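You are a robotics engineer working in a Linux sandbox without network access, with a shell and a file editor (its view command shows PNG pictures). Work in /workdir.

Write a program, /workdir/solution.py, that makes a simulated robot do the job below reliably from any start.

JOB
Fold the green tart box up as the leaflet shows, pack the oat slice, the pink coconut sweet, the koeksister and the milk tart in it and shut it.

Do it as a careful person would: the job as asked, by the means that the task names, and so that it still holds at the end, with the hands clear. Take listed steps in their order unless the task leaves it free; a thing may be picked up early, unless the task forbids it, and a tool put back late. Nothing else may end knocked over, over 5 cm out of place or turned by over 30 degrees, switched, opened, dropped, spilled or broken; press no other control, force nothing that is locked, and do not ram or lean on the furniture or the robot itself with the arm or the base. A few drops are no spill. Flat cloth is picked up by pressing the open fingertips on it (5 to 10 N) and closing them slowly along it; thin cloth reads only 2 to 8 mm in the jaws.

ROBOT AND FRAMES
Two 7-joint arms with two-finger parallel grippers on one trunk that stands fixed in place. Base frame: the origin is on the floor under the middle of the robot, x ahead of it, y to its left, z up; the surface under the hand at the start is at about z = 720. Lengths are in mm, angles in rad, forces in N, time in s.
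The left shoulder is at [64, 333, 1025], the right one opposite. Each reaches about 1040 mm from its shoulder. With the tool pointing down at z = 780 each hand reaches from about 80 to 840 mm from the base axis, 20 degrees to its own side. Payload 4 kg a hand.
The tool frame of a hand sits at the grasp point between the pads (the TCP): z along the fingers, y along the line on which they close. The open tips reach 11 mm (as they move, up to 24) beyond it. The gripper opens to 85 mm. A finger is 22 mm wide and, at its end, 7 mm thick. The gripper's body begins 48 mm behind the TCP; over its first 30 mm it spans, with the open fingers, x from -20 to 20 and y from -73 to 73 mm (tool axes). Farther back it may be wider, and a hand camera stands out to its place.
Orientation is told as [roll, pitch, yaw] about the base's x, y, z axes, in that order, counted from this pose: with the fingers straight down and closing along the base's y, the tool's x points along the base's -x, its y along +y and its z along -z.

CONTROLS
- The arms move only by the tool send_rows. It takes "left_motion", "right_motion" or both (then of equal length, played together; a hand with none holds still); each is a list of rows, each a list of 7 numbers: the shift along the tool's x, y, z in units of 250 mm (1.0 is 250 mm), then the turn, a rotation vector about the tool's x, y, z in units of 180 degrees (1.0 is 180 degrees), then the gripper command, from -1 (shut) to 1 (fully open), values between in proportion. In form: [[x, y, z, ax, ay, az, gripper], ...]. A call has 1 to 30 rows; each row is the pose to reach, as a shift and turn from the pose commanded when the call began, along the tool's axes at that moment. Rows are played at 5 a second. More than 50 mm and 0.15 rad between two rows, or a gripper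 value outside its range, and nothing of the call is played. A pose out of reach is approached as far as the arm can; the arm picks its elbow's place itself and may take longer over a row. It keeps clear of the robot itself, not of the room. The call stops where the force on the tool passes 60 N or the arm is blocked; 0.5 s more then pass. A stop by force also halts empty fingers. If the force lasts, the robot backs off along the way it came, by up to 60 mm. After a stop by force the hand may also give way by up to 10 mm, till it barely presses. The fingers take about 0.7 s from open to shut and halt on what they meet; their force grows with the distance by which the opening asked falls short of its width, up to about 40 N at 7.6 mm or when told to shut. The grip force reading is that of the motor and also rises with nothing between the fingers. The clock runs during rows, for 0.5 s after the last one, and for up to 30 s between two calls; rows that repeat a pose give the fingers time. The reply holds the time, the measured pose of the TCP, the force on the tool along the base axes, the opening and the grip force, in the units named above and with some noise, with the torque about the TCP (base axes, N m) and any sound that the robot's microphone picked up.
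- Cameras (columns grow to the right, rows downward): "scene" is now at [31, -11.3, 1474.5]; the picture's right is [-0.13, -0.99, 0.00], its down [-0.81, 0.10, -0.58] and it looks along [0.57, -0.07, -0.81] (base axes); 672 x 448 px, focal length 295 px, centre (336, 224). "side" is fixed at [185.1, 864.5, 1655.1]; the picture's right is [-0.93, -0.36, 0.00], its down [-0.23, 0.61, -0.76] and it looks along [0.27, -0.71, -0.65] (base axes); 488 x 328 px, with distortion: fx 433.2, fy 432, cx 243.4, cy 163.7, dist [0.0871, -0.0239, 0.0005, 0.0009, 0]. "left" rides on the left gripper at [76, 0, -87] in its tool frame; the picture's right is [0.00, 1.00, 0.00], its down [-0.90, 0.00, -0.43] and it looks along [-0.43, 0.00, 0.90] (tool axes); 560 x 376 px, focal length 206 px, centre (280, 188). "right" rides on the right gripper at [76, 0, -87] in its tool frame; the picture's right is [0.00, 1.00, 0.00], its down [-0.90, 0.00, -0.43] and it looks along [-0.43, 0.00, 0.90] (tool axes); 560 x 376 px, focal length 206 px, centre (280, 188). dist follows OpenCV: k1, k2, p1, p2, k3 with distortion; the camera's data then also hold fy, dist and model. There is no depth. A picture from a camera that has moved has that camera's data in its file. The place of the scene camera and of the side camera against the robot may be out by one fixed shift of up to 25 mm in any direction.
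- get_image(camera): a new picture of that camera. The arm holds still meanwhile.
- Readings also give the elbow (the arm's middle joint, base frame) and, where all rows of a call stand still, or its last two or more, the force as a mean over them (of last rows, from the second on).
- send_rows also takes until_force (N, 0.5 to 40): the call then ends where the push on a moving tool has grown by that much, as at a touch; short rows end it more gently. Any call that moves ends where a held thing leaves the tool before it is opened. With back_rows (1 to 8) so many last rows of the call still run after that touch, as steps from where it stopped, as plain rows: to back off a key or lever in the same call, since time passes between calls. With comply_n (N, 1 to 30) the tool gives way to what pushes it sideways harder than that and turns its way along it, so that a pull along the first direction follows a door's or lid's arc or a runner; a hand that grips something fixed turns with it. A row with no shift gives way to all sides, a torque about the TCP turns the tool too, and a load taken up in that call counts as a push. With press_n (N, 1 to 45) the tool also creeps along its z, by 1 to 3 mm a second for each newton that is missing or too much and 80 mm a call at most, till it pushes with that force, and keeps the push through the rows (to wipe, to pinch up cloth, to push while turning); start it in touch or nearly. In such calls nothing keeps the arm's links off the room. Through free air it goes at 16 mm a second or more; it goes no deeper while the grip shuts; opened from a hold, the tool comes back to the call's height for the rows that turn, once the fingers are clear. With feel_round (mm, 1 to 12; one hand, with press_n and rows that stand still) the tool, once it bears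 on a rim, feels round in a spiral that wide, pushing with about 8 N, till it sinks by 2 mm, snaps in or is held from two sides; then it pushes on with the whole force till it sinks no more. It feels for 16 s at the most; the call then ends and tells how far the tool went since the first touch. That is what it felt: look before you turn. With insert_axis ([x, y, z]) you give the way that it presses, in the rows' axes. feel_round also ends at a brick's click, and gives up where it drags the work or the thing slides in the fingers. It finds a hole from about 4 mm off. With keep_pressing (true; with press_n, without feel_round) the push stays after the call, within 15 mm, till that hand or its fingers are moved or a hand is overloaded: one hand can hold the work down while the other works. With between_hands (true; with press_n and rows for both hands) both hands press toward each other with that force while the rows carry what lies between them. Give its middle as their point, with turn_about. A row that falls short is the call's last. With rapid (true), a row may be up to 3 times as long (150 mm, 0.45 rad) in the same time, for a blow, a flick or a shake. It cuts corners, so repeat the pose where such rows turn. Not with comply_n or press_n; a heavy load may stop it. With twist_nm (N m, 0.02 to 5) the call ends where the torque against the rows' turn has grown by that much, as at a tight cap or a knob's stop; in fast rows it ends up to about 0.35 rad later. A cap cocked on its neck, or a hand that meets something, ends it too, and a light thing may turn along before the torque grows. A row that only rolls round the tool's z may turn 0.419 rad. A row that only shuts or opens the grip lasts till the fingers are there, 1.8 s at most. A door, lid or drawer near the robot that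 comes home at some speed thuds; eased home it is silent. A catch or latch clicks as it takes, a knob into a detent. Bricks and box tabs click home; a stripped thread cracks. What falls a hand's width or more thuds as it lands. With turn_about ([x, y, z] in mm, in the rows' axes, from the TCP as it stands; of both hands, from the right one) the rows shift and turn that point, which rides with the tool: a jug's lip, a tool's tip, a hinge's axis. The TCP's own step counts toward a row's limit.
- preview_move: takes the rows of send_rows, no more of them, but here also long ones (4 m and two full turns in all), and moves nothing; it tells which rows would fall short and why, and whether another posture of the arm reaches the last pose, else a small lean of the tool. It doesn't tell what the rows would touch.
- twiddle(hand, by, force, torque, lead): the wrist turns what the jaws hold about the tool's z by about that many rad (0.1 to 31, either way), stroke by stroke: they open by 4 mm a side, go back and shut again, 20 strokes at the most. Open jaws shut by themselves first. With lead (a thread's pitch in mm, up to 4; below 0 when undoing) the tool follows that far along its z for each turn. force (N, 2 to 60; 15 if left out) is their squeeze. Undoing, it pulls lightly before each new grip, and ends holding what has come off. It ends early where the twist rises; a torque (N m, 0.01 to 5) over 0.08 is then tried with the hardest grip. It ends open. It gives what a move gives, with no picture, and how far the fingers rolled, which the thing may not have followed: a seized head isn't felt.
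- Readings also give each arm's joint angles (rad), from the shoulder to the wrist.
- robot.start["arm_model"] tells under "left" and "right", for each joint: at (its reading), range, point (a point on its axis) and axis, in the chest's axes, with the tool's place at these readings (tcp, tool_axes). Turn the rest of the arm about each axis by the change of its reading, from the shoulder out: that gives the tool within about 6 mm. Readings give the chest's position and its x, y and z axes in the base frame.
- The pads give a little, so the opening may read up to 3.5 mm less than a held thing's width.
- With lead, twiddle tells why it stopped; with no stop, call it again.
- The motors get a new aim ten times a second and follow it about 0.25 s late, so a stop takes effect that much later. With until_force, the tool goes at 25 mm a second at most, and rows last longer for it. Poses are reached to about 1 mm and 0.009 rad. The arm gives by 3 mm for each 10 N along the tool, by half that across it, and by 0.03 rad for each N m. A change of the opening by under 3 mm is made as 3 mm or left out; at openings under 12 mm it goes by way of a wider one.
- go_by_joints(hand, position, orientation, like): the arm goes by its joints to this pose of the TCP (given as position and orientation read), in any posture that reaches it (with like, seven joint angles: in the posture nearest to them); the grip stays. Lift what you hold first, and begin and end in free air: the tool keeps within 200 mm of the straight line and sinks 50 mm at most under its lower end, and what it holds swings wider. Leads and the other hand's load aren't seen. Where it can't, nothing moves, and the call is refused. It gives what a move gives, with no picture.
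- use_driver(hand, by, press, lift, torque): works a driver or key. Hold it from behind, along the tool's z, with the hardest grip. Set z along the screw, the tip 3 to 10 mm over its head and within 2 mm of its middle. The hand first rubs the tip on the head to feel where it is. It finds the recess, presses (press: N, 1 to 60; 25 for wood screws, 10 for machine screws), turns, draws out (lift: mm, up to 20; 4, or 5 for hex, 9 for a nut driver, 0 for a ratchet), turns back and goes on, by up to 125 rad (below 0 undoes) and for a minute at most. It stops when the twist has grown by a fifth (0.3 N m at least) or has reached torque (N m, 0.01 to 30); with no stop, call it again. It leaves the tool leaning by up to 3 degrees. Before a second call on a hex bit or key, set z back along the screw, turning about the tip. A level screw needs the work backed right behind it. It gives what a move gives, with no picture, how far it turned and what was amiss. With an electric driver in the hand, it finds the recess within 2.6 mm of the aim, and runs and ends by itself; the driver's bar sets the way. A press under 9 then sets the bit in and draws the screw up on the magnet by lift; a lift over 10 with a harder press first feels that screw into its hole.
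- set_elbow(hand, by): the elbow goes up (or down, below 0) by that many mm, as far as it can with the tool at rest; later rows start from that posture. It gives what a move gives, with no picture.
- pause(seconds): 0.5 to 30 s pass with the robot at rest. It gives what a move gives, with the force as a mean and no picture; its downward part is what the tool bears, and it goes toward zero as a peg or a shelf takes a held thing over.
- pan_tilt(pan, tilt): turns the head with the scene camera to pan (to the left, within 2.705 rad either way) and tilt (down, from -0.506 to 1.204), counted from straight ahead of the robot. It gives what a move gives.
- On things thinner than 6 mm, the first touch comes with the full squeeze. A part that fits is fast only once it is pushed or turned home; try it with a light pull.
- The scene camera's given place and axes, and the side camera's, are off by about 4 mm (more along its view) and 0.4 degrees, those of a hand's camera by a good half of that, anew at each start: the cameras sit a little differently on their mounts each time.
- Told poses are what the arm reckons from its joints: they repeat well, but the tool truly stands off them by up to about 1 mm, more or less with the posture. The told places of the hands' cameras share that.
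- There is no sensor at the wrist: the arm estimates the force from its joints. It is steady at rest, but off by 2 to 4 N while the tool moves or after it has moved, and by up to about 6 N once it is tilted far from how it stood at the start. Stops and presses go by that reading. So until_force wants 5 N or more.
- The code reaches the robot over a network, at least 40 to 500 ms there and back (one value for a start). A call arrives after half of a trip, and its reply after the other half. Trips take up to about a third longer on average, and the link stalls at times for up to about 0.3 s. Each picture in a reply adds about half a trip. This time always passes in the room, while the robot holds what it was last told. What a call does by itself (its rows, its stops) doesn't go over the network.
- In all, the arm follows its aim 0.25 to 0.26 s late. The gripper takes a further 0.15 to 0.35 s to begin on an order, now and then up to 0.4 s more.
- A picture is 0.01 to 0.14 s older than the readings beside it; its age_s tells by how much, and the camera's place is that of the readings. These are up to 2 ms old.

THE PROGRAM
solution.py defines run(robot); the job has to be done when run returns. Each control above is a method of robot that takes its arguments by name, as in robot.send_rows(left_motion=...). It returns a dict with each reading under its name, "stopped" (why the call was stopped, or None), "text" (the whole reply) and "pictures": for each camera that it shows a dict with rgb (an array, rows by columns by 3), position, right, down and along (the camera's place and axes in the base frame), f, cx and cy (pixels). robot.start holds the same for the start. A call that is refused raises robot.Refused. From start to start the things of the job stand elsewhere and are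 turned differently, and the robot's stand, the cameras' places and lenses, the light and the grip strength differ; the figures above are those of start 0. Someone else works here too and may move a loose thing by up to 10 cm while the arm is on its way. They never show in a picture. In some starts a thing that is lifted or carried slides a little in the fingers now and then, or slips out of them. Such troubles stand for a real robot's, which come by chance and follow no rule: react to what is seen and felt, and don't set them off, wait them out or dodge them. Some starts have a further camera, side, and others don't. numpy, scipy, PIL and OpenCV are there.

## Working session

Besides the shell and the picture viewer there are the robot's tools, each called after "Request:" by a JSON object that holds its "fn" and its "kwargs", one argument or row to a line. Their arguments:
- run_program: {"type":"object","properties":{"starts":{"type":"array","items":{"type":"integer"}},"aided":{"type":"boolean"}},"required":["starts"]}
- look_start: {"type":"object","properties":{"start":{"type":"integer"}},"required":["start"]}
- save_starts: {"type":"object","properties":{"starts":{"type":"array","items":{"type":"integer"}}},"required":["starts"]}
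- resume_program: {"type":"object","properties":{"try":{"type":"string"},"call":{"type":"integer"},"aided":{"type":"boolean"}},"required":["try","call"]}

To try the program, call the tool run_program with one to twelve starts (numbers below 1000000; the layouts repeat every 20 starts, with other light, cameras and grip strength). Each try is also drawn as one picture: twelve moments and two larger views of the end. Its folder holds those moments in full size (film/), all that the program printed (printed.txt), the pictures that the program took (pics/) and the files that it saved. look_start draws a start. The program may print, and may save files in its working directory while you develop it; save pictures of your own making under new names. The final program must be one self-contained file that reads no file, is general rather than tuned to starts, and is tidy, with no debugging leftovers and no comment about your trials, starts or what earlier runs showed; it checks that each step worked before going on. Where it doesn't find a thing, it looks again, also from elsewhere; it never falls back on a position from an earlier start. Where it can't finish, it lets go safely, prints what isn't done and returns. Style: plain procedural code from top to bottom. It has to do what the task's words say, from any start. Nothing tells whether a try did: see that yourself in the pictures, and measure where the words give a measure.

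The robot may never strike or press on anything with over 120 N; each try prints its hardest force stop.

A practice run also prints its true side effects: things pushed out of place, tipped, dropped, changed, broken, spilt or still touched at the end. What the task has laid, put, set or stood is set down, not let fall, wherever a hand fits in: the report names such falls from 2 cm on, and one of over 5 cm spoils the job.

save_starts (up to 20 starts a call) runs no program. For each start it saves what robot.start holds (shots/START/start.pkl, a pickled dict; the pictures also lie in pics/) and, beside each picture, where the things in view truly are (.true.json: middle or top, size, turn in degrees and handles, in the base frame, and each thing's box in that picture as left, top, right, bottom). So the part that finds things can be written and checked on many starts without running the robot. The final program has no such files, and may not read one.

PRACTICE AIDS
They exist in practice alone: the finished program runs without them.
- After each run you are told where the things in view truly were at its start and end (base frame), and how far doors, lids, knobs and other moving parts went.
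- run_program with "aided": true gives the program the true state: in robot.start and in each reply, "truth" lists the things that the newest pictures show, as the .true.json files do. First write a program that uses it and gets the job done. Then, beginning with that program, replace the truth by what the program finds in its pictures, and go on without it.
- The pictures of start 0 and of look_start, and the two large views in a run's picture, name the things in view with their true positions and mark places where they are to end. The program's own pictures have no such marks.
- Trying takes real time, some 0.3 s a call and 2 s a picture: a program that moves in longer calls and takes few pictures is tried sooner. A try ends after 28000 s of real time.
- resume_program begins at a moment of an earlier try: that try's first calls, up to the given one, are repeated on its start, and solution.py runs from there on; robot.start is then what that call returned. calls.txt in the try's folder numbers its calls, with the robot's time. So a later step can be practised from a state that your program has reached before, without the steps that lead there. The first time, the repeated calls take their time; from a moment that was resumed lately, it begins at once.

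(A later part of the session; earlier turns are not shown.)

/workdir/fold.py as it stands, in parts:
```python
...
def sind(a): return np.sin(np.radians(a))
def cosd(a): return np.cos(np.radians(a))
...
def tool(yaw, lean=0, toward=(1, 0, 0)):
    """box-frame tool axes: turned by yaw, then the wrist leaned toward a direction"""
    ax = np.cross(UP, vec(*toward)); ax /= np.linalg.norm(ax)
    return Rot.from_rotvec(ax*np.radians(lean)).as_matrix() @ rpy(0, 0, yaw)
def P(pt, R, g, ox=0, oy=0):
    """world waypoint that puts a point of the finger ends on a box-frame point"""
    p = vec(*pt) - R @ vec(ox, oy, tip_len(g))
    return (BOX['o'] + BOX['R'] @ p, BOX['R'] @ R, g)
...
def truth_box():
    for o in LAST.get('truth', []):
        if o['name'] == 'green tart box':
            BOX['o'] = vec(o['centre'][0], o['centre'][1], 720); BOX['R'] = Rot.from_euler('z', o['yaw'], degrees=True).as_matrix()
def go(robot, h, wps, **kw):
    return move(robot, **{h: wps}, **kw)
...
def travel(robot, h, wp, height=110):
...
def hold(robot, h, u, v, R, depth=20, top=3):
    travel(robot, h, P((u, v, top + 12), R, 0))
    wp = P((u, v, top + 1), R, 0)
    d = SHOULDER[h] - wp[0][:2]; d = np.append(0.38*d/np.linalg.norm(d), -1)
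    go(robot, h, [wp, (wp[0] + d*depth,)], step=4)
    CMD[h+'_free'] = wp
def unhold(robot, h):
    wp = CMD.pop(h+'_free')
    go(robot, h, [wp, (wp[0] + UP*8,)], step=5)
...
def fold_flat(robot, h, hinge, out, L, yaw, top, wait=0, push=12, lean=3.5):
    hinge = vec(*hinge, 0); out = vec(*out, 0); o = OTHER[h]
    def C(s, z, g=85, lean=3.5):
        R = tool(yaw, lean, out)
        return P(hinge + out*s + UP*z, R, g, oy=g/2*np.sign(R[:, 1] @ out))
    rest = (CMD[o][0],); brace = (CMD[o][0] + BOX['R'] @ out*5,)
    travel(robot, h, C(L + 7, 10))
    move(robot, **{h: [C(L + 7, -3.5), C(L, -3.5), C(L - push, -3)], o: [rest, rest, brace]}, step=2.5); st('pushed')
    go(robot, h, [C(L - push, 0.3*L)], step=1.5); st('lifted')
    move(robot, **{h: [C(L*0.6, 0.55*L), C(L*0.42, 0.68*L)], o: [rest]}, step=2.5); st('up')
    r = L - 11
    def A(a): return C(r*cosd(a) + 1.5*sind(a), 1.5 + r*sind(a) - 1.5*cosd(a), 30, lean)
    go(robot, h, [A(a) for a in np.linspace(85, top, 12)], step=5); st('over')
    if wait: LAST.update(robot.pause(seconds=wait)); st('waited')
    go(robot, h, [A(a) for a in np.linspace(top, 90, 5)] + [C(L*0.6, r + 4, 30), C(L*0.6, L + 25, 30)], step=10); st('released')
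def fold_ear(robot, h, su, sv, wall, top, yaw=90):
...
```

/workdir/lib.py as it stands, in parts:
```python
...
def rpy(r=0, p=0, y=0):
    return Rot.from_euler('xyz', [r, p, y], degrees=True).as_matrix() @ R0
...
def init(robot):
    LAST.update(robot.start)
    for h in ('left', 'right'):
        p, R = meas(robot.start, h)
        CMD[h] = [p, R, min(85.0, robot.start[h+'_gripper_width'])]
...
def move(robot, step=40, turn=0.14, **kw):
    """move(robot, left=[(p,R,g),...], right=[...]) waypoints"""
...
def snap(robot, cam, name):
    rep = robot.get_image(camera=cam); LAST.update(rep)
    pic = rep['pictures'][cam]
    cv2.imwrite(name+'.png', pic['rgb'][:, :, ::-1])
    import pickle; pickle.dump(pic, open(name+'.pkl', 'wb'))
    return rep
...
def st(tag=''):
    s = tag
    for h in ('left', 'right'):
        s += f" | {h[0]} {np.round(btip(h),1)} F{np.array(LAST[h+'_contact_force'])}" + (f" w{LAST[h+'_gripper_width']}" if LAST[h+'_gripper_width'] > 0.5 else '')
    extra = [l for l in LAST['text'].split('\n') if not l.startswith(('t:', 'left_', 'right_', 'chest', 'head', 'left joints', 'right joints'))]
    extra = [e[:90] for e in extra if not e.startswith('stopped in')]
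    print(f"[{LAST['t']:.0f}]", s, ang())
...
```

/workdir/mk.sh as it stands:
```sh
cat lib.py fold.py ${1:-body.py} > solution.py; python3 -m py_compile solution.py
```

Request:
{"fn": "run_program", "kwargs": {
  "starts": [17],
  "aided": true
}}

```text
start 17: the program ran to its end; ended at 90 s after 31 calls; force stops 0; side effects: tart box is still touched; picture: runs/013_start17/film.png
truly, at the start (base frame, mm): green tart box middle [600.0, -29.0, 721.0], turned 0.0 degrees; oat slice middle [551.0, -356.0, 739.0], turned -100.0 degrees; green tart box inside top [600.0, -27.0, 723.0], turned 0.0 degrees; pink coconut sweet middle [485.0, -350.0, 740.0], turned -88.0 degrees; koeksister middle [615.0, -362.0, 740.0], turned -91.0 degrees; milk tart middle [684.0, -368.0, 740.0], turned -95.0 degrees; green tart box left side middle [483.0, -29.0, 721.0], turned to 0.0 degrees (shut 90.0, open 0.0); green tart box back wall middle [600.0, 93.0, 721.0], turned to -0.0 degrees (shut 90.0, open 0.0); green tart box left back ear middle [483.0, 93.0, 721.0], turned to 0.0 degrees (shut 90.0, open 0.0); cake board middle [587.0, -359.0, 725.0], turned -95.0 degrees; green tart box right side middle [717.0, -29.0, 721.0], turned to 0.0 degrees (shut 90.0, open 0.0); green tart box front wall middle [600.0, -151.0, 721.0], turned to -0.0 degrees (shut 90.0, open 0.0); green tart box right back ear middle [717.0, 93.0, 721.0], turned to 0.0 degrees (shut 90.0, open 0.0); green tart box left front ear middle [483.0, -151.0, 721.0], turned to -0.0 degrees (shut 90.0, open 0.0); green tart box lid middle [600.0, 210.0, 721.0], turned to 0.0 degrees (shut 90.0, open 0.0); green tart box left lid wing middle [493.0, 214.0, 721.0], turned to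 0.0 degrees (shut 90.0, open 0.0)
truly, at the end (base frame, mm): green tart box middle [602.0, -30.0, 721.0], turned -1.0 degrees; oat slice middle [551.0, -356.0, 739.0], turned -100.0 degrees; green tart box inside top [602.0, -28.0, 723.0], turned -1.0 degrees; pink coconut sweet middle [485.0, -350.0, 740.0], turned -88.0 degrees; koeksister middle [615.0, -362.0, 740.0], turned -91.0 degrees; milk tart middle [684.0, -368.0, 740.0], turned -95.0 degrees; green tart box left side middle [485.0, -29.0, 724.0], turned to 6.6 degrees (shut 90.0, open 0.0); green tart box front wall middle [601.0, -152.0, 722.0], turned to 0.0 degrees (shut 90.0, open 0.0); green tart box left front ear middle [484.0, -151.0, 724.0], turned to 0.0 degrees (shut 90.0, open 0.0); green tart box right front ear middle [702.0, -153.0, 745.0], turned to -1.4 degrees (shut 90.0, open 0.0); green tart box wall top middle [600.0, -181.0, 722.0], turned to -0.0 degrees (shut 90.0, open 0.0); green tart box right side middle [702.0, -31.0, 746.0], turned to 70.0 degrees (shut 90.0, open 0.0); green tart box inner wall middle [600.0, -209.0, 722.0], turned to -0.0 degrees (shut 90.0, open 0.0); green tart box back wall middle [603.0, 92.0, 721.0], turned to 0.0 degrees (shut 90.0, open 0.0); green tart box left back ear middle [486.0, 93.0, 724.0], turned to 0.0 degrees (shut 90.0, open 0.0); green tart box right back ear middle [704.0, 91.0, 745.0], turned to -1.4 degrees (shut 90.0, open 0.0)
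truly, parts that move: green tart box left side turns from 90 (shut) to 0 (open) degrees: 0 at the start, 0 to 13.4 on the way, 6.6 at the end; green tart box back wall turns from 90 (shut) to 0 (open) degrees: -0 at the start, -0 to -0 on the way, 0 at the end; green tart box left back ear turns from 90 (shut) to 0 (open) degrees: 0 at the start, 0 to 0 on the way, 0 at the end; green tart box right side turns from 90 (shut) to 0 (open) degrees: 0 at the start, 0 to 134.8 on the way, 70 at the end; green tart box front wall turns from 90 (shut) to 0 (open) degrees: -0 at the start, -0 to 0.1 on the way, 0 at the end; green tart box right back ear turns from 90 (shut) to 0 (open) degrees: 0 at the start, -1.4 to 0 on the way, -1.4 at the end; green tart box left front ear turns from 90 (shut) to 0 (open) degrees: -0 at the start, -0 to -0 on the way, 0 at the end; green tart box lid turns from 90 (shut) to 0 (open) degrees: 0 at the start, 0 to 0 on the way, 0 at the end
[22] pushed | l [-99.    3.7   2.1] F[-14.3   0.8   8.9] w85.6 | r [ 45.3 -10.2   3.7] F[ 8.8 -0.6 25.1] box 600,-29,721 y0 t0
[25] lifted | l [-97.4   3.9  14.3] F[-9.8  0.8 -3. ] w85.6 | r [ 45.4 -10.2   3.7] F[ 8.4 -0.8 25.7] box 600,-29,721 y0 t0 ls=13.4
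[28] up | l [-71.7   5.7  37.2] F[ 0.4  1.1 -0.1] w85.2 | r [ 46.7 -10.6   3.7] F[ 0.1 -2.5 28.3] box 603,-29,721 y0 t0 ls=6.6
[33] over | l [-45.9   5.6  29.6] F[0.8 0.8 0.1] w30.4 | r [ 46.6 -10.6   3.7] F[ 0.2 -2.4 28.3] box 603,-29,721 y0 t0 ls=6.6
[44] waited | l [-45.5   5.5  29.3] F[ 1.2  1.5 -0.3] w30.4 | r [ 46.6 -10.6   3.7] F[ 0.1 -2.5 28.3] box 603,-29,721 y0 t0 ls=6.6
[47] released | l [-108.3    5.2   77.8] F[ 0.8  1.1 -0.5] w30.4 | r [ 46.6 -10.6   3.7] F[ 0.2 -2.4 28.3] box 603,-29,721 y0 t0 ls=6.6
[70] pushed | l [-45.5 -30.1   5.8] F[-9.4  5.3 30.8] | r [ 98.1 -51.5   4.4] F[17.7 -0.9 -1.8] w85.6 box 602,-30,721 y0 t0 rs=2.9 ls=6.6
[74] lifted | l [-45.6 -30.2   5.8] F[-9.4  5.  30.4] | r [ 95.  -51.7  19.6] F[13.9 -1.1 -3.9] w85.6 box 602,-30,721 y-1 t0 rs=20.0 ls=6.6
[77] up | l [-45.6 -30.    5.7] F[-3.1  4.4 29.5] | r [ 77.6 -51.5  42.6] F[10.1 -3.2  1.7] w85.6 box 602,-30,721 y-1 t0 rs=52.9 ls=6.6
[81] over | l [-45.7 -30.    5.7] F[-2.9  4.2 29.2] | r [ 47.4 -50.5  31.1] F[ 2.  -4.6  4.9] w30.0 box 602,-30,721 y-1 t0 rs=134.8 ls=6.6 rfe=-0.8 rbe=-0.7
[84] released | l [-45.6 -30.    5.7] F[-3.1  4.2 29.5] | r [106.8 -50.7  77. ] F[-0.6 -0.3 -3.6] w29.6 box 602,-30,721 y-1 t0 ls=6.6 rs=70.0 rfe=-1.4 rbe=-1.4
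```

```bash
cd /workdir
python3 - <<'E'
s=open('/workdir/fold.py').read()
a=s.index("    go(robot, h, [C(L - push, 0.3*L)]"); b=s.index('    r = L - 11')
s=s[:a]+'''    go(robot, h, [C(L*cosd(a) - push, L*sind(a) - a/10) for a in (5, 15, 25, 35, 42)], step=2); st('lifted')
    move(robot, **{h: [C(L*cosd(42), L*sind(42) - 2), C(L + 5, L*0.45), C(L + 5, 5)], o: [rest]}, step=6); st('under')
    go(robot, h, [C(L - 4, 5), C(L - 9, 13), C(L*0.62, 0.48*L), C(L*0.42, 0.64*L)], step=3); st('up')
'''+s[b:]
s=s.replace("push=12","push=13")
open('/workdir/fold.py','w').write(s)
E
cat > body.py <<'E'
def run(robot):
    init(robot)
    robot.pan_tilt(pan=0, tilt=0.95)
    move(robot, left=[([450, 130, 950], rpy(0,0,45), 85)], right=[([600, -250, 950], rpy(0,0,90), 0)])
    hold(robot, 'right', 45, -10, tool(180, 15, (0.5,-1,0)), 23)
    robot.get_image(camera='scene')
    fold_flat(robot, 'left', (-92, 0), (-1, 0), 51, 90, 149, wait=10, lean=15)
    unhold(robot, 'right'); truth_box()
    travel(robot, 'right', P((80, -80, 120), tool(90), 85))
    hold(robot, 'left', -40, -35, tool(0, 15, (-0.5,1,0)), 20)
    snap(robot, 'scene', 's1')
    fold_flat(robot, 'right', (92, -50), (1, 0), 51, 90, 149)
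    travel(robot, 'right', P((60, -170, 120), tool(90), 0))
    unhold(robot, 'left'); truth_box()
    hold(robot, 'left', 0, 40, tool(270, 20, (0,1,0)), 12)
    snap(robot, 'scene', 's2')
    fold_ear(robot, 'right', 1, -1, 72, 150)
    fold_ear(robot, 'right', -1, -1, 72, 175)
    travel(robot, 'right', P((0, -100, 120), tool(90), 0))
    snap(robot, 'scene', 's3')
E
sh mk.sh
```

```text
(no output)
```

Request:
{"fn": "run_program", "kwargs": {
  "starts": [17],
  "aided": true
}}

```text
start 17: the program ran to its end; ended at 148 s after 51 calls; force stops 0; side effects: tart box is still touched; picture: runs/014_start17/film.png
truly, at the start (base frame, mm): green tart box middle [600.0, -29.0, 721.0], turned 0.0 degrees; oat slice middle [551.0, -356.0, 739.0], turned -100.0 degrees; green tart box inside top [600.0, -27.0, 723.0], turned 0.0 degrees; pink coconut sweet middle [485.0, -350.0, 740.0], turned -88.0 degrees; koeksister middle [615.0, -362.0, 740.0], turned -91.0 degrees; milk tart middle [684.0, -368.0, 740.0], turned -95.0 degrees; green tart box left side middle [483.0, -29.0, 721.0], turned to 0.0 degrees (shut 90.0, open 0.0); green tart box back wall middle [600.0, 93.0, 721.0], turned to -0.0 degrees (shut 90.0, open 0.0); green tart box left back ear middle [483.0, 93.0, 721.0], turned to 0.0 degrees (shut 90.0, open 0.0); cake board middle [587.0, -359.0, 725.0], turned -95.0 degrees; green tart box right side middle [717.0, -29.0, 721.0], turned to 0.0 degrees (shut 90.0, open 0.0); green tart box front wall middle [600.0, -151.0, 721.0], turned to -0.0 degrees (shut 90.0, open 0.0); green tart box right back ear middle [717.0, 93.0, 721.0], turned to 0.0 degrees (shut 90.0, open 0.0); green tart box left front ear middle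 [483.0, -151.0, 721.0], turned to -0.0 degrees (shut 90.0, open 0.0); green tart box lid middle [600.0, 210.0, 721.0], turned to 0.0 degrees (shut 90.0, open 0.0); green tart box left lid wing middle [493.0, 214.0, 721.0], turned to 0.0 degrees (shut 90.0, open 0.0)
truly, at the end (base frame, mm): green tart box middle [594.0, -19.0, 721.0], turned -5.0 degrees; oat slice middle [551.0, -356.0, 739.0], turned -100.0 degrees; green tart box inside top [594.0, -17.0, 723.0], turned -5.0 degrees; pink coconut sweet middle [485.0, -350.0, 740.0], turned -88.0 degrees; koeksister middle [615.0, -362.0, 740.0], turned -91.0 degrees; milk tart middle [684.0, -368.0, 740.0], turned -95.0 degrees; green tart box back wall middle [605.0, 103.0, 721.0], turned to 0.0 degrees (shut 90.0, open 0.0); green tart box right side middle [694.0, -28.0, 746.0], turned to 71.2 degrees (shut 90.0, open 0.0); green tart box left side middle [495.0, -10.0, 746.0], turned to 72.0 degrees (shut 90.0, open 0.0); green tart box right back ear middle [705.0, 94.0, 745.0], turned to -1.2 degrees (shut 90.0, open 0.0); green tart box left back ear middle [506.0, 112.0, 746.0], turned to -0.9 degrees (shut 90.0, open 0.0); green tart box left front ear middle [514.0, -109.0, 755.0], turned to 81.4 degrees (shut 90.0, open 0.0); green tart box front wall middle [583.0, -140.0, 722.0], turned to 0.0 degrees (shut 90.0, open 0.0); green tart box right front ear middle [683.0, -150.0, 746.0], turned to -0.2 degrees (shut 90.0, open 0.0); green tart box wall top middle [581.0, -169.0, 722.0], turned to -0.1 degrees (shut 90.0, open 0.0); green tart box inner wall middle [578.0, -198.0, 722.0], turned to 0.6 degrees (shut 90.0, open 0.0)
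truly, parts that move: green tart box left side turns from 90 (shut) to 0 (open) degrees: 0 at the start, 0 to 140.3 on the way, 72 at the end; green tart box back wall turns from 90 (shut) to 0 (open) degrees: -0 at the start, -0 to 0.7 on the way, 0 at the end; green tart box left back ear turns from 90 (shut) to 0 (open) degrees: 0 at the start, -11.9 to 0 on the way, -0.9 at the end; green tart box right side turns from 90 (shut) to 0 (open) degrees: 0 at the start, 0 to 134.8 on the way, 71.2 at the end; green tart box front wall turns from 90 (shut) to 0 (open) degrees: -0 at the start, -3.4 to -0 on the way, 0 at the end; green tart box right back ear turns from 90 (shut) to 0 (open) degrees: 0 at the start, -1.4 to 0 on the way, -1.2 at the end; green tart box left front ear turns from 90 (shut) to 0 (open) degrees: -0 at the start, -11.9 to 156.8 on the way, 81.4 at the end; green tart box lid turns from 90 (shut) to 0 (open) degrees: 0 at the start, 0 to 0 on the way, -0 at the end
.6] w85.6 | r [45.4 -9.9  3.8] F[ 9.6  0.5 24.4] box 600,-29,721 y0 t0 ls=37.4
[30] under | l [-105.5    0.5    7.8] F[-0.1  1.5  1.2] w85.2 | r [ 45.3 -10.    3.9] F[-0.8 -1.5 28.1] box 601,-29,721 y0 t0 ls=14.4
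[34] up | l [-77.1   0.   36.9] F[-8.9  2.2  4.2] w85.6 | r [ 45.6 -10.    3.9] F[-0.2 -1.5 27.6] box 601,-29,721 y0 t0 ls=56.1
[38] over | l [-46.7   0.6  32.1] F[-7.2  3.7  8.5] w30.4 | r [ 45.8 -10.1   3.7] F[ 0.1 -1.4 27.4] box 601,-29,721 y0 t0 ls=138.4 lbe=-6.0 lfe=-6.1
[49] waited | l [-45.7   0.6  31.1] F[-5.6  3.2  7.3] w30.4 | r [ 46.1 -10.2   3.7] F[ 0.4 -1.5 27.3] box 601,-29,721 y0 t0 ls=140.3 lbe=-11.9 lfe=-11.9
[53] released | l [-108.2    0.1   77.4] F[ 0.  -0.1 -1. ] w29.6 | r [ 46.1 -10.2   3.7] F[ 0.1 -1.6 27.6] box 601,-29,721 y0 t0 ls=83.3 lbe=-0.9 lfe=-0.9
[77] pushed | l [-40.4 -34.9   4.5] F[-7.9  4.  29.3] | r [ 97.4 -51.6   4.2] F[17.5  0.8 -3. ] w85.6 box 600,-30,721 y-1 t0 rs=2.4 ls=83.3 lfe=-0.9 lbe=-0.9
[82] lifted | l [-40.8 -35.3   4.5] F[-7.9  3.7 29.1] | r [ 81.6 -51.6  38.2] F[11.  -2.1  2.1] w85.6 box 600,-30,721 y-1 t0 ls=83.3 rs=45.4 lfe=-0.9 lbe=-0.9
[85] under | l [-40.8 -35.2   4.6] F[-1.3  2.2 27. ] | r [104.9 -50.2   7.3] F[ 0.6 -1.4 -1.9] w85.2 box 600,-30,721 y-1 t0 rs=19.2 ls=83.3 lfe=-0.9 lbe=-0.9
[90] up | l [-40.8 -35.2   4.6] F[-1.4  2.1 27.1] | r [ 74.2 -49.7  37.2] F[ 6.7  1.  -0.8] w85.6 box 600,-30,721 y-1 t0 ls=83.3 rs=57.9 lfe=-0.9 lbe=-0.9
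[94] over | l [-40.9 -35.3   4.6] F[-1.3  2.  27. ] | r [ 46.7 -50.4  30. ] F[ 4.3 -2.6  4.2] w30.8 box 600,-30,721 y-1 t0 ls=83.3 rs=134.8 rfe=-0.8 lfe=-0.9 lbe=-0.9 rbe=-0.8
[98] released | l [-40.9 -35.3   4.6] F[-1.3  2.1 27.2] | r [107.8 -50.   76.9] F[ 0.6  0.2 -0.5] w30.4 box 600,-30,721 y-1 t0 ls=83.3 rs=70.6 rfe=-1.3 lfe=-0.9 lbe=-0.9 rbe=-1.4
[128] ear over | l [ 4.  51.7  7.1] F[ 1.6 11.9 21.9] | r [ 73.5 -86.   42.4] F[ -4.1 -27.9  22.9] box 598,-13,723 y-3 t1 rfe=9.4 bw=0.7 rs=115.5 fw=-3.4 ls=83.1 rbe=-1.3 wt=2.4 lbe=-0.9 iw=0.6 lfe=-0.9
[132] ear free | l [ 2.  46.1  6.6] F[-0.7  7.8 21.4] | r [  71.7 -126.6   79.8] F[ 0.2 -0.4 -3.1] box 594,-18,721 y-5 t0 rs=71.3 ls=83.1 rbe=-1.2 lbe=-0.9 iw=0.6 lfe=-0.9
[141] ear over | l [ 2.2 45.3  6.5] F[ 0.   7.8 20.5] | r [-84.9 -54.3  21.5] F[ 1.7  0.2 -1.9] box 594,-18,721 y-5 t0 lfe=156.8 ls=72.0 rs=71.2 rbe=-1.2 lbe=-0.9 iw=0.6
[145] ear free | l [ 2.2 45.1  6.5] F[ 0.1  7.6 20.6] | r [ -70.4 -125.9   80. ] F[ 0.9 -0.9 -3.2] box 594,-18,721 y-5 t0 lfe=81.4 rs=71.2 ls=72.0 iw=0.6 rbe=-1.2 lbe=-0.9
```

```bash
cd /workdir && ls && cat lib.py && cat fold.py && cat body.py && cat mk.sh
```

```text
__pycache__
body.py
fold.py
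lib.py
mk.sh
mont.py
pics
rect.py
runs
shots
solution.py
start0
summ.py
v
import numpy as np, cv2
np.set_printoptions(suppress=True, precision=1)
from scipy.spatial.transform import Rotation as Rot
R0 = np.diag([-1.0, 1.0, -1.0])
CMD = {}
LAST = {}
def rpy(r=0, p=0, y=0):
    return Rot.from_euler('xyz', [r, p, y], degrees=True).as_matrix() @ R0
def meas(rep, h):
    return np.array(rep[h+'_position'], float), Rot.from_euler('xyz', rep[h+'_orientation']).as_matrix() @ R0
def init(robot):
    LAST.update(robot.start)
    for h in ('left', 'right'):
        p, R = meas(robot.start, h)
        CMD[h] = [p, R, min(85.0, robot.start[h+'_gripper_width'])]
def interp(a, b, s):
    rv = Rot.from_matrix(a[1].T @ b[1]).as_rotvec()
    return [a[0] + (b[0]-a[0])*s, a[1] @ Rot.from_rotvec(rv*s).as_matrix(), a[2] + (b[2]-a[2])*s]
def nsteps(a, b, step, turn=0.14):
    ang = np.linalg.norm(Rot.from_matrix(a[1].T @ b[1]).as_rotvec())
    return max(1, int(np.ceil(max(np.linalg.norm(b[0]-a[0])/step, ang/turn))))
def row(c, q):
    return [*(c[1].T @ (q[0]-c[0])/250), *(Rot.from_matrix(c[1].T @ q[1]).as_rotvec()/np.pi), float(np.clip(q[2]/42.5-1, -1, 1))]
def play(robot, paths, **kw):
    n = max(len(p) for p in paths.values())
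    for i in range(0, n, 30):
        args = {}; ends = {}
        for h, p in paths.items():
            p = (p + [p[-1]]*n)[:n][i:i+30]
            args[h+'_motion'] = [[float(v) for v in row(CMD[h], q)] for q in p]
            ends[h] = p[-1]
        rep = robot.send_rows(**args, **kw)
        LAST.update(rep)
        ex = [l for l in rep['text'].split('\n') if not l.startswith(('t:', 'left_', 'right_', 'chest', 'head', 'left joints', 'right joints')) and 'as much as was asked' not in l]
        if ex: print(f"  ! [{rep['t']:.0f}]", ' / '.join(ex)[:330], {h: (rep[h+'_joint angles'], rep[h+'_elbow']) for h in paths} if 'short' in ex[0] else '')
        for h in paths:
            CMD[h] = list(ends[h])
            if rep['stopped'] or kw.get('press_n') or 'short by' in rep['text']:
                CMD[h][0], CMD[h][1] = meas(rep, h)
        if rep['stopped'] or 'short by' in rep['text']:
            break
    return rep
def full(h, q, prev=None):
    prev = prev or CMD[h]
    q = list(q) + [None]*(3-len(q))
    return [np.array(q[0], float) if q[0] is not None else prev[0], q[1] if q[1] is not None else prev[1], q[2] if q[2] is not None else prev[2]]
def move(robot, step=40, turn=0.14, **kw):
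    """move(robot, left=[(p,R,g),...], right=[...]) waypoints"""
    W = {h: kw.pop(h) for h in ('left', 'right') if h in kw}
    paths = {h: [] for h in W}
    cur = {h: CMD[h] for h in W}
    for k in range(max(len(w) for w in W.values())):
        nxt = {h: full(h, W[h][k], cur[h]) if k < len(W[h]) else cur[h] for h in W}
        n = max(nsteps(cur[h], nxt[h], step, turn) for h in W)
        for h in W:
            paths[h] += [interp(cur[h], nxt[h], (i+1)/n) for i in range(n)]
        cur = nxt
    return play(robot, paths, **kw)
def snap(robot, cam, name):
    rep = robot.get_image(camera=cam); LAST.update(rep)
    pic = rep['pictures'][cam]
    cv2.imwrite(name+'.png', pic['rgb'][:, :, ::-1])
    import pickle; pickle.dump(pic, open(name+'.pkl', 'wb'))
    return rep
def tip_len(g):
    s = np.clip((g/2 - 5.6)/57.5, -1, 1)
    return 24.0 - 57.5*(1 - np.sqrt(1 - s*s))
def T(tip, R, g):
    """waypoint from the place of the middle of the finger ends"""
    return (np.array(tip, float) - R[:, 2]*tip_len(g), R, g)
def tip(h):
    p, R = meas(LAST, h)
    return p + R[:, 2]*tip_len(CMD[h][2])
def st(tag=''):
    s = tag
    for h in ('left', 'right'):
        s += f" | {h[0]} {np.round(btip(h),1)} F{np.array(LAST[h+'_contact_force'])}" + (f" w{LAST[h+'_gripper_width']}" if LAST[h+'_gripper_width'] > 0.5 else '')
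    extra = [l for l in LAST['text'].split('\n') if not l.startswith(('t:', 'left_', 'right_', 'chest', 'head', 'left joints', 'right joints'))]
    extra = [e[:90] for e in extra if not e.startswith('stopped in')]
    print(f"[{LAST['t']:.0f}]", s, ang())
def tr(robot, tag='', cam='scene', name=None):
    rep = snap(robot, cam, name) if name else robot.get_image(camera=cam)
    out = []
    for o in rep.get('truth', []):
        if o['name'] == 'green tart box':
            out.append(f"box {o['centre']} yaw {o['yaw']} tilt {o['tilt']}")
        elif 'now' in o and 'tart box' in o['name']:
            out.append(f"{''.join(w[0] for w in o['name'].split()[3:])}={o['now']:.0f}")
    print('   TRUTH', tag, ' '.join(out[:1] + sorted(out[1:])))
    return rep

def ang(keys=None):
    out = []
    for o in LAST.get('truth', []):
        if o['name'] == 'green tart box':
            out.insert(0, f"box {o['centre'][0]:.0f},{o['centre'][1]:.0f},{o['centre'][2]:.0f} y{o['yaw']:.0f} t{o['tilt']}")
        elif 'now' in o and 'tart box' in o['name']:
            k = ''.join(w[0] for w in o['name'].split()[3:])
            if (keys is None and abs(o['now']) > 0.5) or (keys and k in keys): out.append(f"{k}={o['now']:.1f}")
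    return ' '.join(out)
UP = np.array([0, 0, 1.0])
BOX = {'o': np.array([600, -29, 720.0]), 'R': np.eye(3)}
SHOULDER = {'left': np.array([64, 333.0]), 'right': np.array([64, -333.0])}
def sind(a): return np.sin(np.radians(a))
def cosd(a): return np.cos(np.radians(a))
def vec(*a): return np.array(a, float)
def tool(yaw, lean=0, toward=(1, 0, 0)):
    """box-frame tool axes: turned by yaw, then the wrist leaned toward a direction"""
    ax = np.cross(UP, vec(*toward)); ax /= np.linalg.norm(ax)
    return Rot.from_rotvec(ax*np.radians(lean)).as_matrix() @ rpy(0, 0, yaw)
def P(pt, R, g, ox=0, oy=0):
    """world waypoint that puts a point of the finger ends on a box-frame point"""
    p = vec(*pt) - R @ vec(ox, oy, tip_len(g))
    return (BOX['o'] + BOX['R'] @ p, BOX['R'] @ R, g)
def btip(h):
    return BOX['R'].T @ (tip(h) - BOX['o'])
def truth_box():
    for o in LAST.get('truth', []):
        if o['name'] == 'green tart box':
            BOX['o'] = vec(o['centre'][0], o['centre'][1], 720); BOX['R'] = Rot.from_euler('z', o['yaw'], degrees=True).as_matrix()
def go(robot, h, wps, **kw):
    return move(robot, **{h: wps}, **kw)
def rise(robot, h, height=110):
    p, R = meas(LAST, h)
    dz = max(0, height - btip(h)[2])
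    return go(robot, h, [(p + UP*min(dz, 3), R), (p + UP*dz, R)], step=20)
def travel(robot, h, wp, height=110):
    p, R, g = CMD[h]
    z0 = BOX['o'][2] + height
    a = p + UP*max(0, z0 - (p + R[:, 2]*24)[2]); b = wp[0] + UP*max(0, z0 - (wp[0] + wp[1][:, 2]*24)[2])
    y0 = yaw_of(R); y1 = yaw_of(wp[1])
    mid = []
    if abs(y1 - y0) > 120:
        mid = [(a + (b-a)*s, rpy(0, 0, y0 + (y1-y0)*s), wp[2]) for s in (0.33, 0.66)]
    go(robot, h, [(a, R, g)] + mid + [(b, wp[1], wp[2])])
    return go(robot, h, [wp], step=20)
def yaw_of(R):
    y = np.degrees(np.arctan2(-R[0, 1] + -R[1, 0], R[1, 1] - R[0, 0]))
    return (y + 30) % 360 - 30
def hold(robot, h, u, v, R, depth=20, top=3):
    travel(robot, h, P((u, v, top + 12), R, 0))
    wp = P((u, v, top + 1), R, 0)
    d = SHOULDER[h] - wp[0][:2]; d = np.append(0.38*d/np.linalg.norm(d), -1)
    go(robot, h, [wp, (wp[0] + d*depth,)], step=4)
    CMD[h+'_free'] = wp
def unhold(robot, h):
    wp = CMD.pop(h+'_free')
    go(robot, h, [wp, (wp[0] + UP*8,)], step=5)
OTHER = {'left': 'right', 'right': 'left'}
def fold_flat(robot, h, hinge, out, L, yaw, top, wait=0, push=13, lean=3.5):
    hinge = vec(*hinge, 0); out = vec(*out, 0); o = OTHER[h]
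    def C(s, z, g=85, lean=3.5):
        R = tool(yaw, lean, out)
        return P(hinge + out*s + UP*z, R, g, oy=g/2*np.sign(R[:, 1] @ out))
    rest = (CMD[o][0],); brace = (CMD[o][0] + BOX['R'] @ out*5,)
    travel(robot, h, C(L + 7, 10))
    move(robot, **{h: [C(L + 7, -3.5), C(L, -3.5), C(L - push, -3)], o: [rest, rest, brace]}, step=2.5); st('pushed')
    go(robot, h, [C(L*cosd(a) - push, L*sind(a) - a/10) for a in (5, 15, 25, 35, 42)], step=2); st('lifted')
    move(robot, **{h: [C(L*cosd(42), L*sind(42) - 2), C(L + 5, L*0.45), C(L + 5, 5)], o: [rest]}, step=6); st('under')
    go(robot, h, [C(L - 4, 5), C(L - 9, 13), C(L*0.62, 0.48*L), C(L*0.42, 0.64*L)], step=3); st('up')
    r = L - 11
    def A(a): return C(r*cosd(a) + 1.5*sind(a), 1.5 + r*sind(a) - 1.5*cosd(a), 30, lean)
    go(robot, h, [A(a) for a in np.linspace(85, top, 12)], step=5); st('over')
    if wait: LAST.update(robot.pause(seconds=wait)); st('waited')
    go(robot, h, [A(a) for a in np.linspace(top, 90, 5)] + [C(L*0.6, r + 4, 30), C(L*0.6, L + 25, 30)], step=10); st('released')
def fold_ear(robot, h, su, sv, wall, top, yaw=90):
    w = vec(su*cosd(wall), 0, sind(wall)); n = vec(-su*sind(wall), 0, cosd(wall)); t = vec(0, sv, 0)
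    R = tool(yaw, 3, (su, 0, 0))
    def E(a, gap=0):
        d = t*cosd(a) + n*sind(a); m = t*sind(a) - n*cosd(a)
        half = 11*abs(m @ R[:, 0]) + 7.5*abs(m @ R[:, 1])
        return P(vec(su*92, sv*93, 1.5) + 17*w + 40*d + (1.5 + half + gap)*m, R, 0)
    travel(robot, h, E(0, 14))
    go(robot, h, [E(a) for a in np.linspace(0, top, 20)], step=10); st('ear over')
    go(robot, h, [E(a) for a in np.linspace(top, 60, 8)], step=15)
    rise(robot, h, 80); st('ear free')
def run(robot):
    init(robot)
    robot.pan_tilt(pan=0, tilt=0.95)
    move(robot, left=[([450, 130, 950], rpy(0,0,45), 85)], right=[([600, -250, 950], rpy(0,0,90), 0)])
    hold(robot, 'right', 45, -10, tool(180, 15, (0.5,-1,0)), 23)
    robot.get_image(camera='scene')
    fold_flat(robot, 'left', (-92, 0), (-1, 0), 51, 90, 149, wait=10, lean=15)
    unhold(robot, 'right'); truth_box()
    travel(robot, 'right', P((80, -80, 120), tool(90), 85))
    hold(robot, 'left', -40, -35, tool(0, 15, (-0.5,1,0)), 20)
    snap(robot, 'scene', 's1')
    fold_flat(robot, 'right', (92, -50), (1, 0), 51, 90, 149)
    travel(robot, 'right', P((60, -170, 120), tool(90), 0))
    unhold(robot, 'left'); truth_box()
    hold(robot, 'left', 0, 40, tool(270, 20, (0,1,0)), 12)
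    snap(robot, 'scene', 's2')
    fold_ear(robot, 'right', 1, -1, 72, 150)
    fold_ear(robot, 'right', -1, -1, 72, 175)
    travel(robot, 'right', P((0, -100, 120), tool(90), 0))
    snap(robot, 'scene', 's3')
cat lib.py fold.py ${1:-body.py} > solution.py; python3 -m py_compile solution.py
```

```bash
cd /workdir && ls runs shots shots/17 shots/17/pics v; cat runs/014_start17/calls.txt | cut -c1-150; cat mont.py rect.py summ.py
```

```text
runs:
002_start17
003_start17
004_start17
005_start17
006_start17
007_start17
008_start17
009_start17
010_start17
011_start17
012_start17
013_start17
014_start17

shots:
0
1
10
11
12
13
14
15
16
17
18
19
2
3
4
5
6
7
8
9

shots/17:
pics
start.pkl

shots/17/pics:
000_left.json
000_left.png
000_left.true.json
000_right.json
000_right.png
000_right.true.json
000_scene.json
000_scene.png
000_scene.true.json
000_side.json
000_side.png
000_side.true.json

v:
a10.png
a17.png
all.png
l0.png
l1.png
l2.png
m.png
m1.png
top.png
1 1.4 s pan_tilt
2 4.8 s send_rows
3 8.3 s send_rows
4 10.1 s send_rows
5 12.9 s send_rows
6 13.3 s get_image
7 15.8 s send_rows
8 17.9 s send_rows
9 21.8 s send_rows
10 26.7 s send_rows
11 29.6 s send_rows
12 34.1 s send_rows
13 38.4 s send_rows
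14 49.2 s pause
15 53.4 s send_rows
16 55.7 s send_rows
17 59.6 s send_rows
18 60.6 s send_rows
19 64.6 s send_rows
20 66.6 s send_rows
21 69.3 s send_rows
22 69.6 s get_image
23 71.4 s send_rows
24 73.4 s send_rows
25 77.3 s send_rows
26 82.2 s send_rows
27 85.0 s send_rows
28 89.5 s send_rows
29 93.6 s send_rows
30 97.7 s send_rows
31 100.4 s send_rows
32 102.2 s send_rows
33 104.5 s send_rows
34 111.6 s send_rows
35 114.2 s send_rows
36 116.0 s send_rows
37 118.3 s send_rows
38 118.6 s get_image
39 120.5 s send_rows
40 122.4 s send_rows
41 127.5 s send_rows
42 130.0 s send_rows
43 131.7 s send_rows
44 134.1 s send_rows
45 135.9 s send_rows
46 141.0 s send_rows
47 143.4 s send_rows
48 145.1 s send_rows
49 146.7 s send_rows
50 147.7 s send_rows
51 148.1 s get_image
import sys,cv2,numpy as np,glob,os
# usage: mont.py run cols scale name[:crop] ...
run=sorted(glob.glob(f'runs/{sys.argv[1]}*'))[-1] if sys.argv[1]!='last' else sorted(glob.glob('runs/*'))[-1]
cols=int(sys.argv[2]); sc=float(sys.argv[3]); ims=[]
for n in sys.argv[4:]:
    crop=None
    if ':' in n: n,c=n.split(':'); crop=[int(v) for v in c.split(',')]
    for f in sorted(glob.glob(f'{run}/{n}.png')):
        im=cv2.imread(f)
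        if crop: im=im[crop[1]:crop[3],crop[0]:crop[2]]
        im=cv2.resize(im,None,fx=sc,fy=sc,interpolation=cv2.INTER_CUBIC if sc>1 else cv2.INTER_AREA)
        cv2.putText(im,os.path.basename(f)[:-4],(4,14),0,0.5,(0,255,255),1); ims.append(im)
H=max(i.shape[0] for i in ims);W=max(i.shape[1] for i in ims)
out=np.zeros((H*((len(ims)+cols-1)//cols),W*cols,3),np.uint8)
for k,im in enumerate(ims): out[k//cols*H:k//cols*H+im.shape[0],k%cols*W:k%cols*W+im.shape[1]]=im
cv2.imwrite('v/m.png',out); print(run,out.shape)
import numpy as np, cv2, pickle
def proj(pic,P):
    d=np.asarray(P,float)-pic['position']
    x=d@pic['right'];y=d@pic['down'];z=d@pic['along']
    u=x/z;v=y/z
    if 'dist' in pic:
        k=pic['dist'];r2=u*u+v*v;s=1+k[0]*r2+k[1]*r2*r2+k[4]*r2**3
        u,v=u*s+2*k[2]*u*v+k[3]*(r2+2*u*u),v*s+k[2]*(r2+2*v*v)+2*k[3]*u*v
    return np.stack([pic['cx']+pic['f']*u,pic['cy']+pic.get('fy',pic['f'])*v],-1)
def rect(pic,o,eu,ev,W,H,res):
    uu,vv=np.meshgrid(np.arange(int(W/res))*res,np.arange(int(H/res))*res)
    P=np.array(o,float)+uu[...,None]*np.array(eu,float)+vv[...,None]*np.array(ev,float)
    m=(proj(pic,P)-0.5).astype(np.float32)
    return cv2.remap(pic['rgb'],m[...,0],m[...,1],cv2.INTER_CUBIC)
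import json,glob,pickle
for s in range(20):
    th={}
    for f in glob.glob(f'shots/{s}/pics/*.true.json'):
        for t in json.load(open(f))['things']: th[t['name']]=t
    d=pickle.load(open(f'shots/{s}/start.pkl','rb'))
    print('==',s,list(d['pictures']), d['left_position'],d['right_position'], d['chest position'])
    for n,t in th.items():
        if 'green tart box ' in n and 'inside' not in n: continue
        print('   ',n,t.get('centre',t.get('top')),t.get('size'),t.get('yaw'))
```

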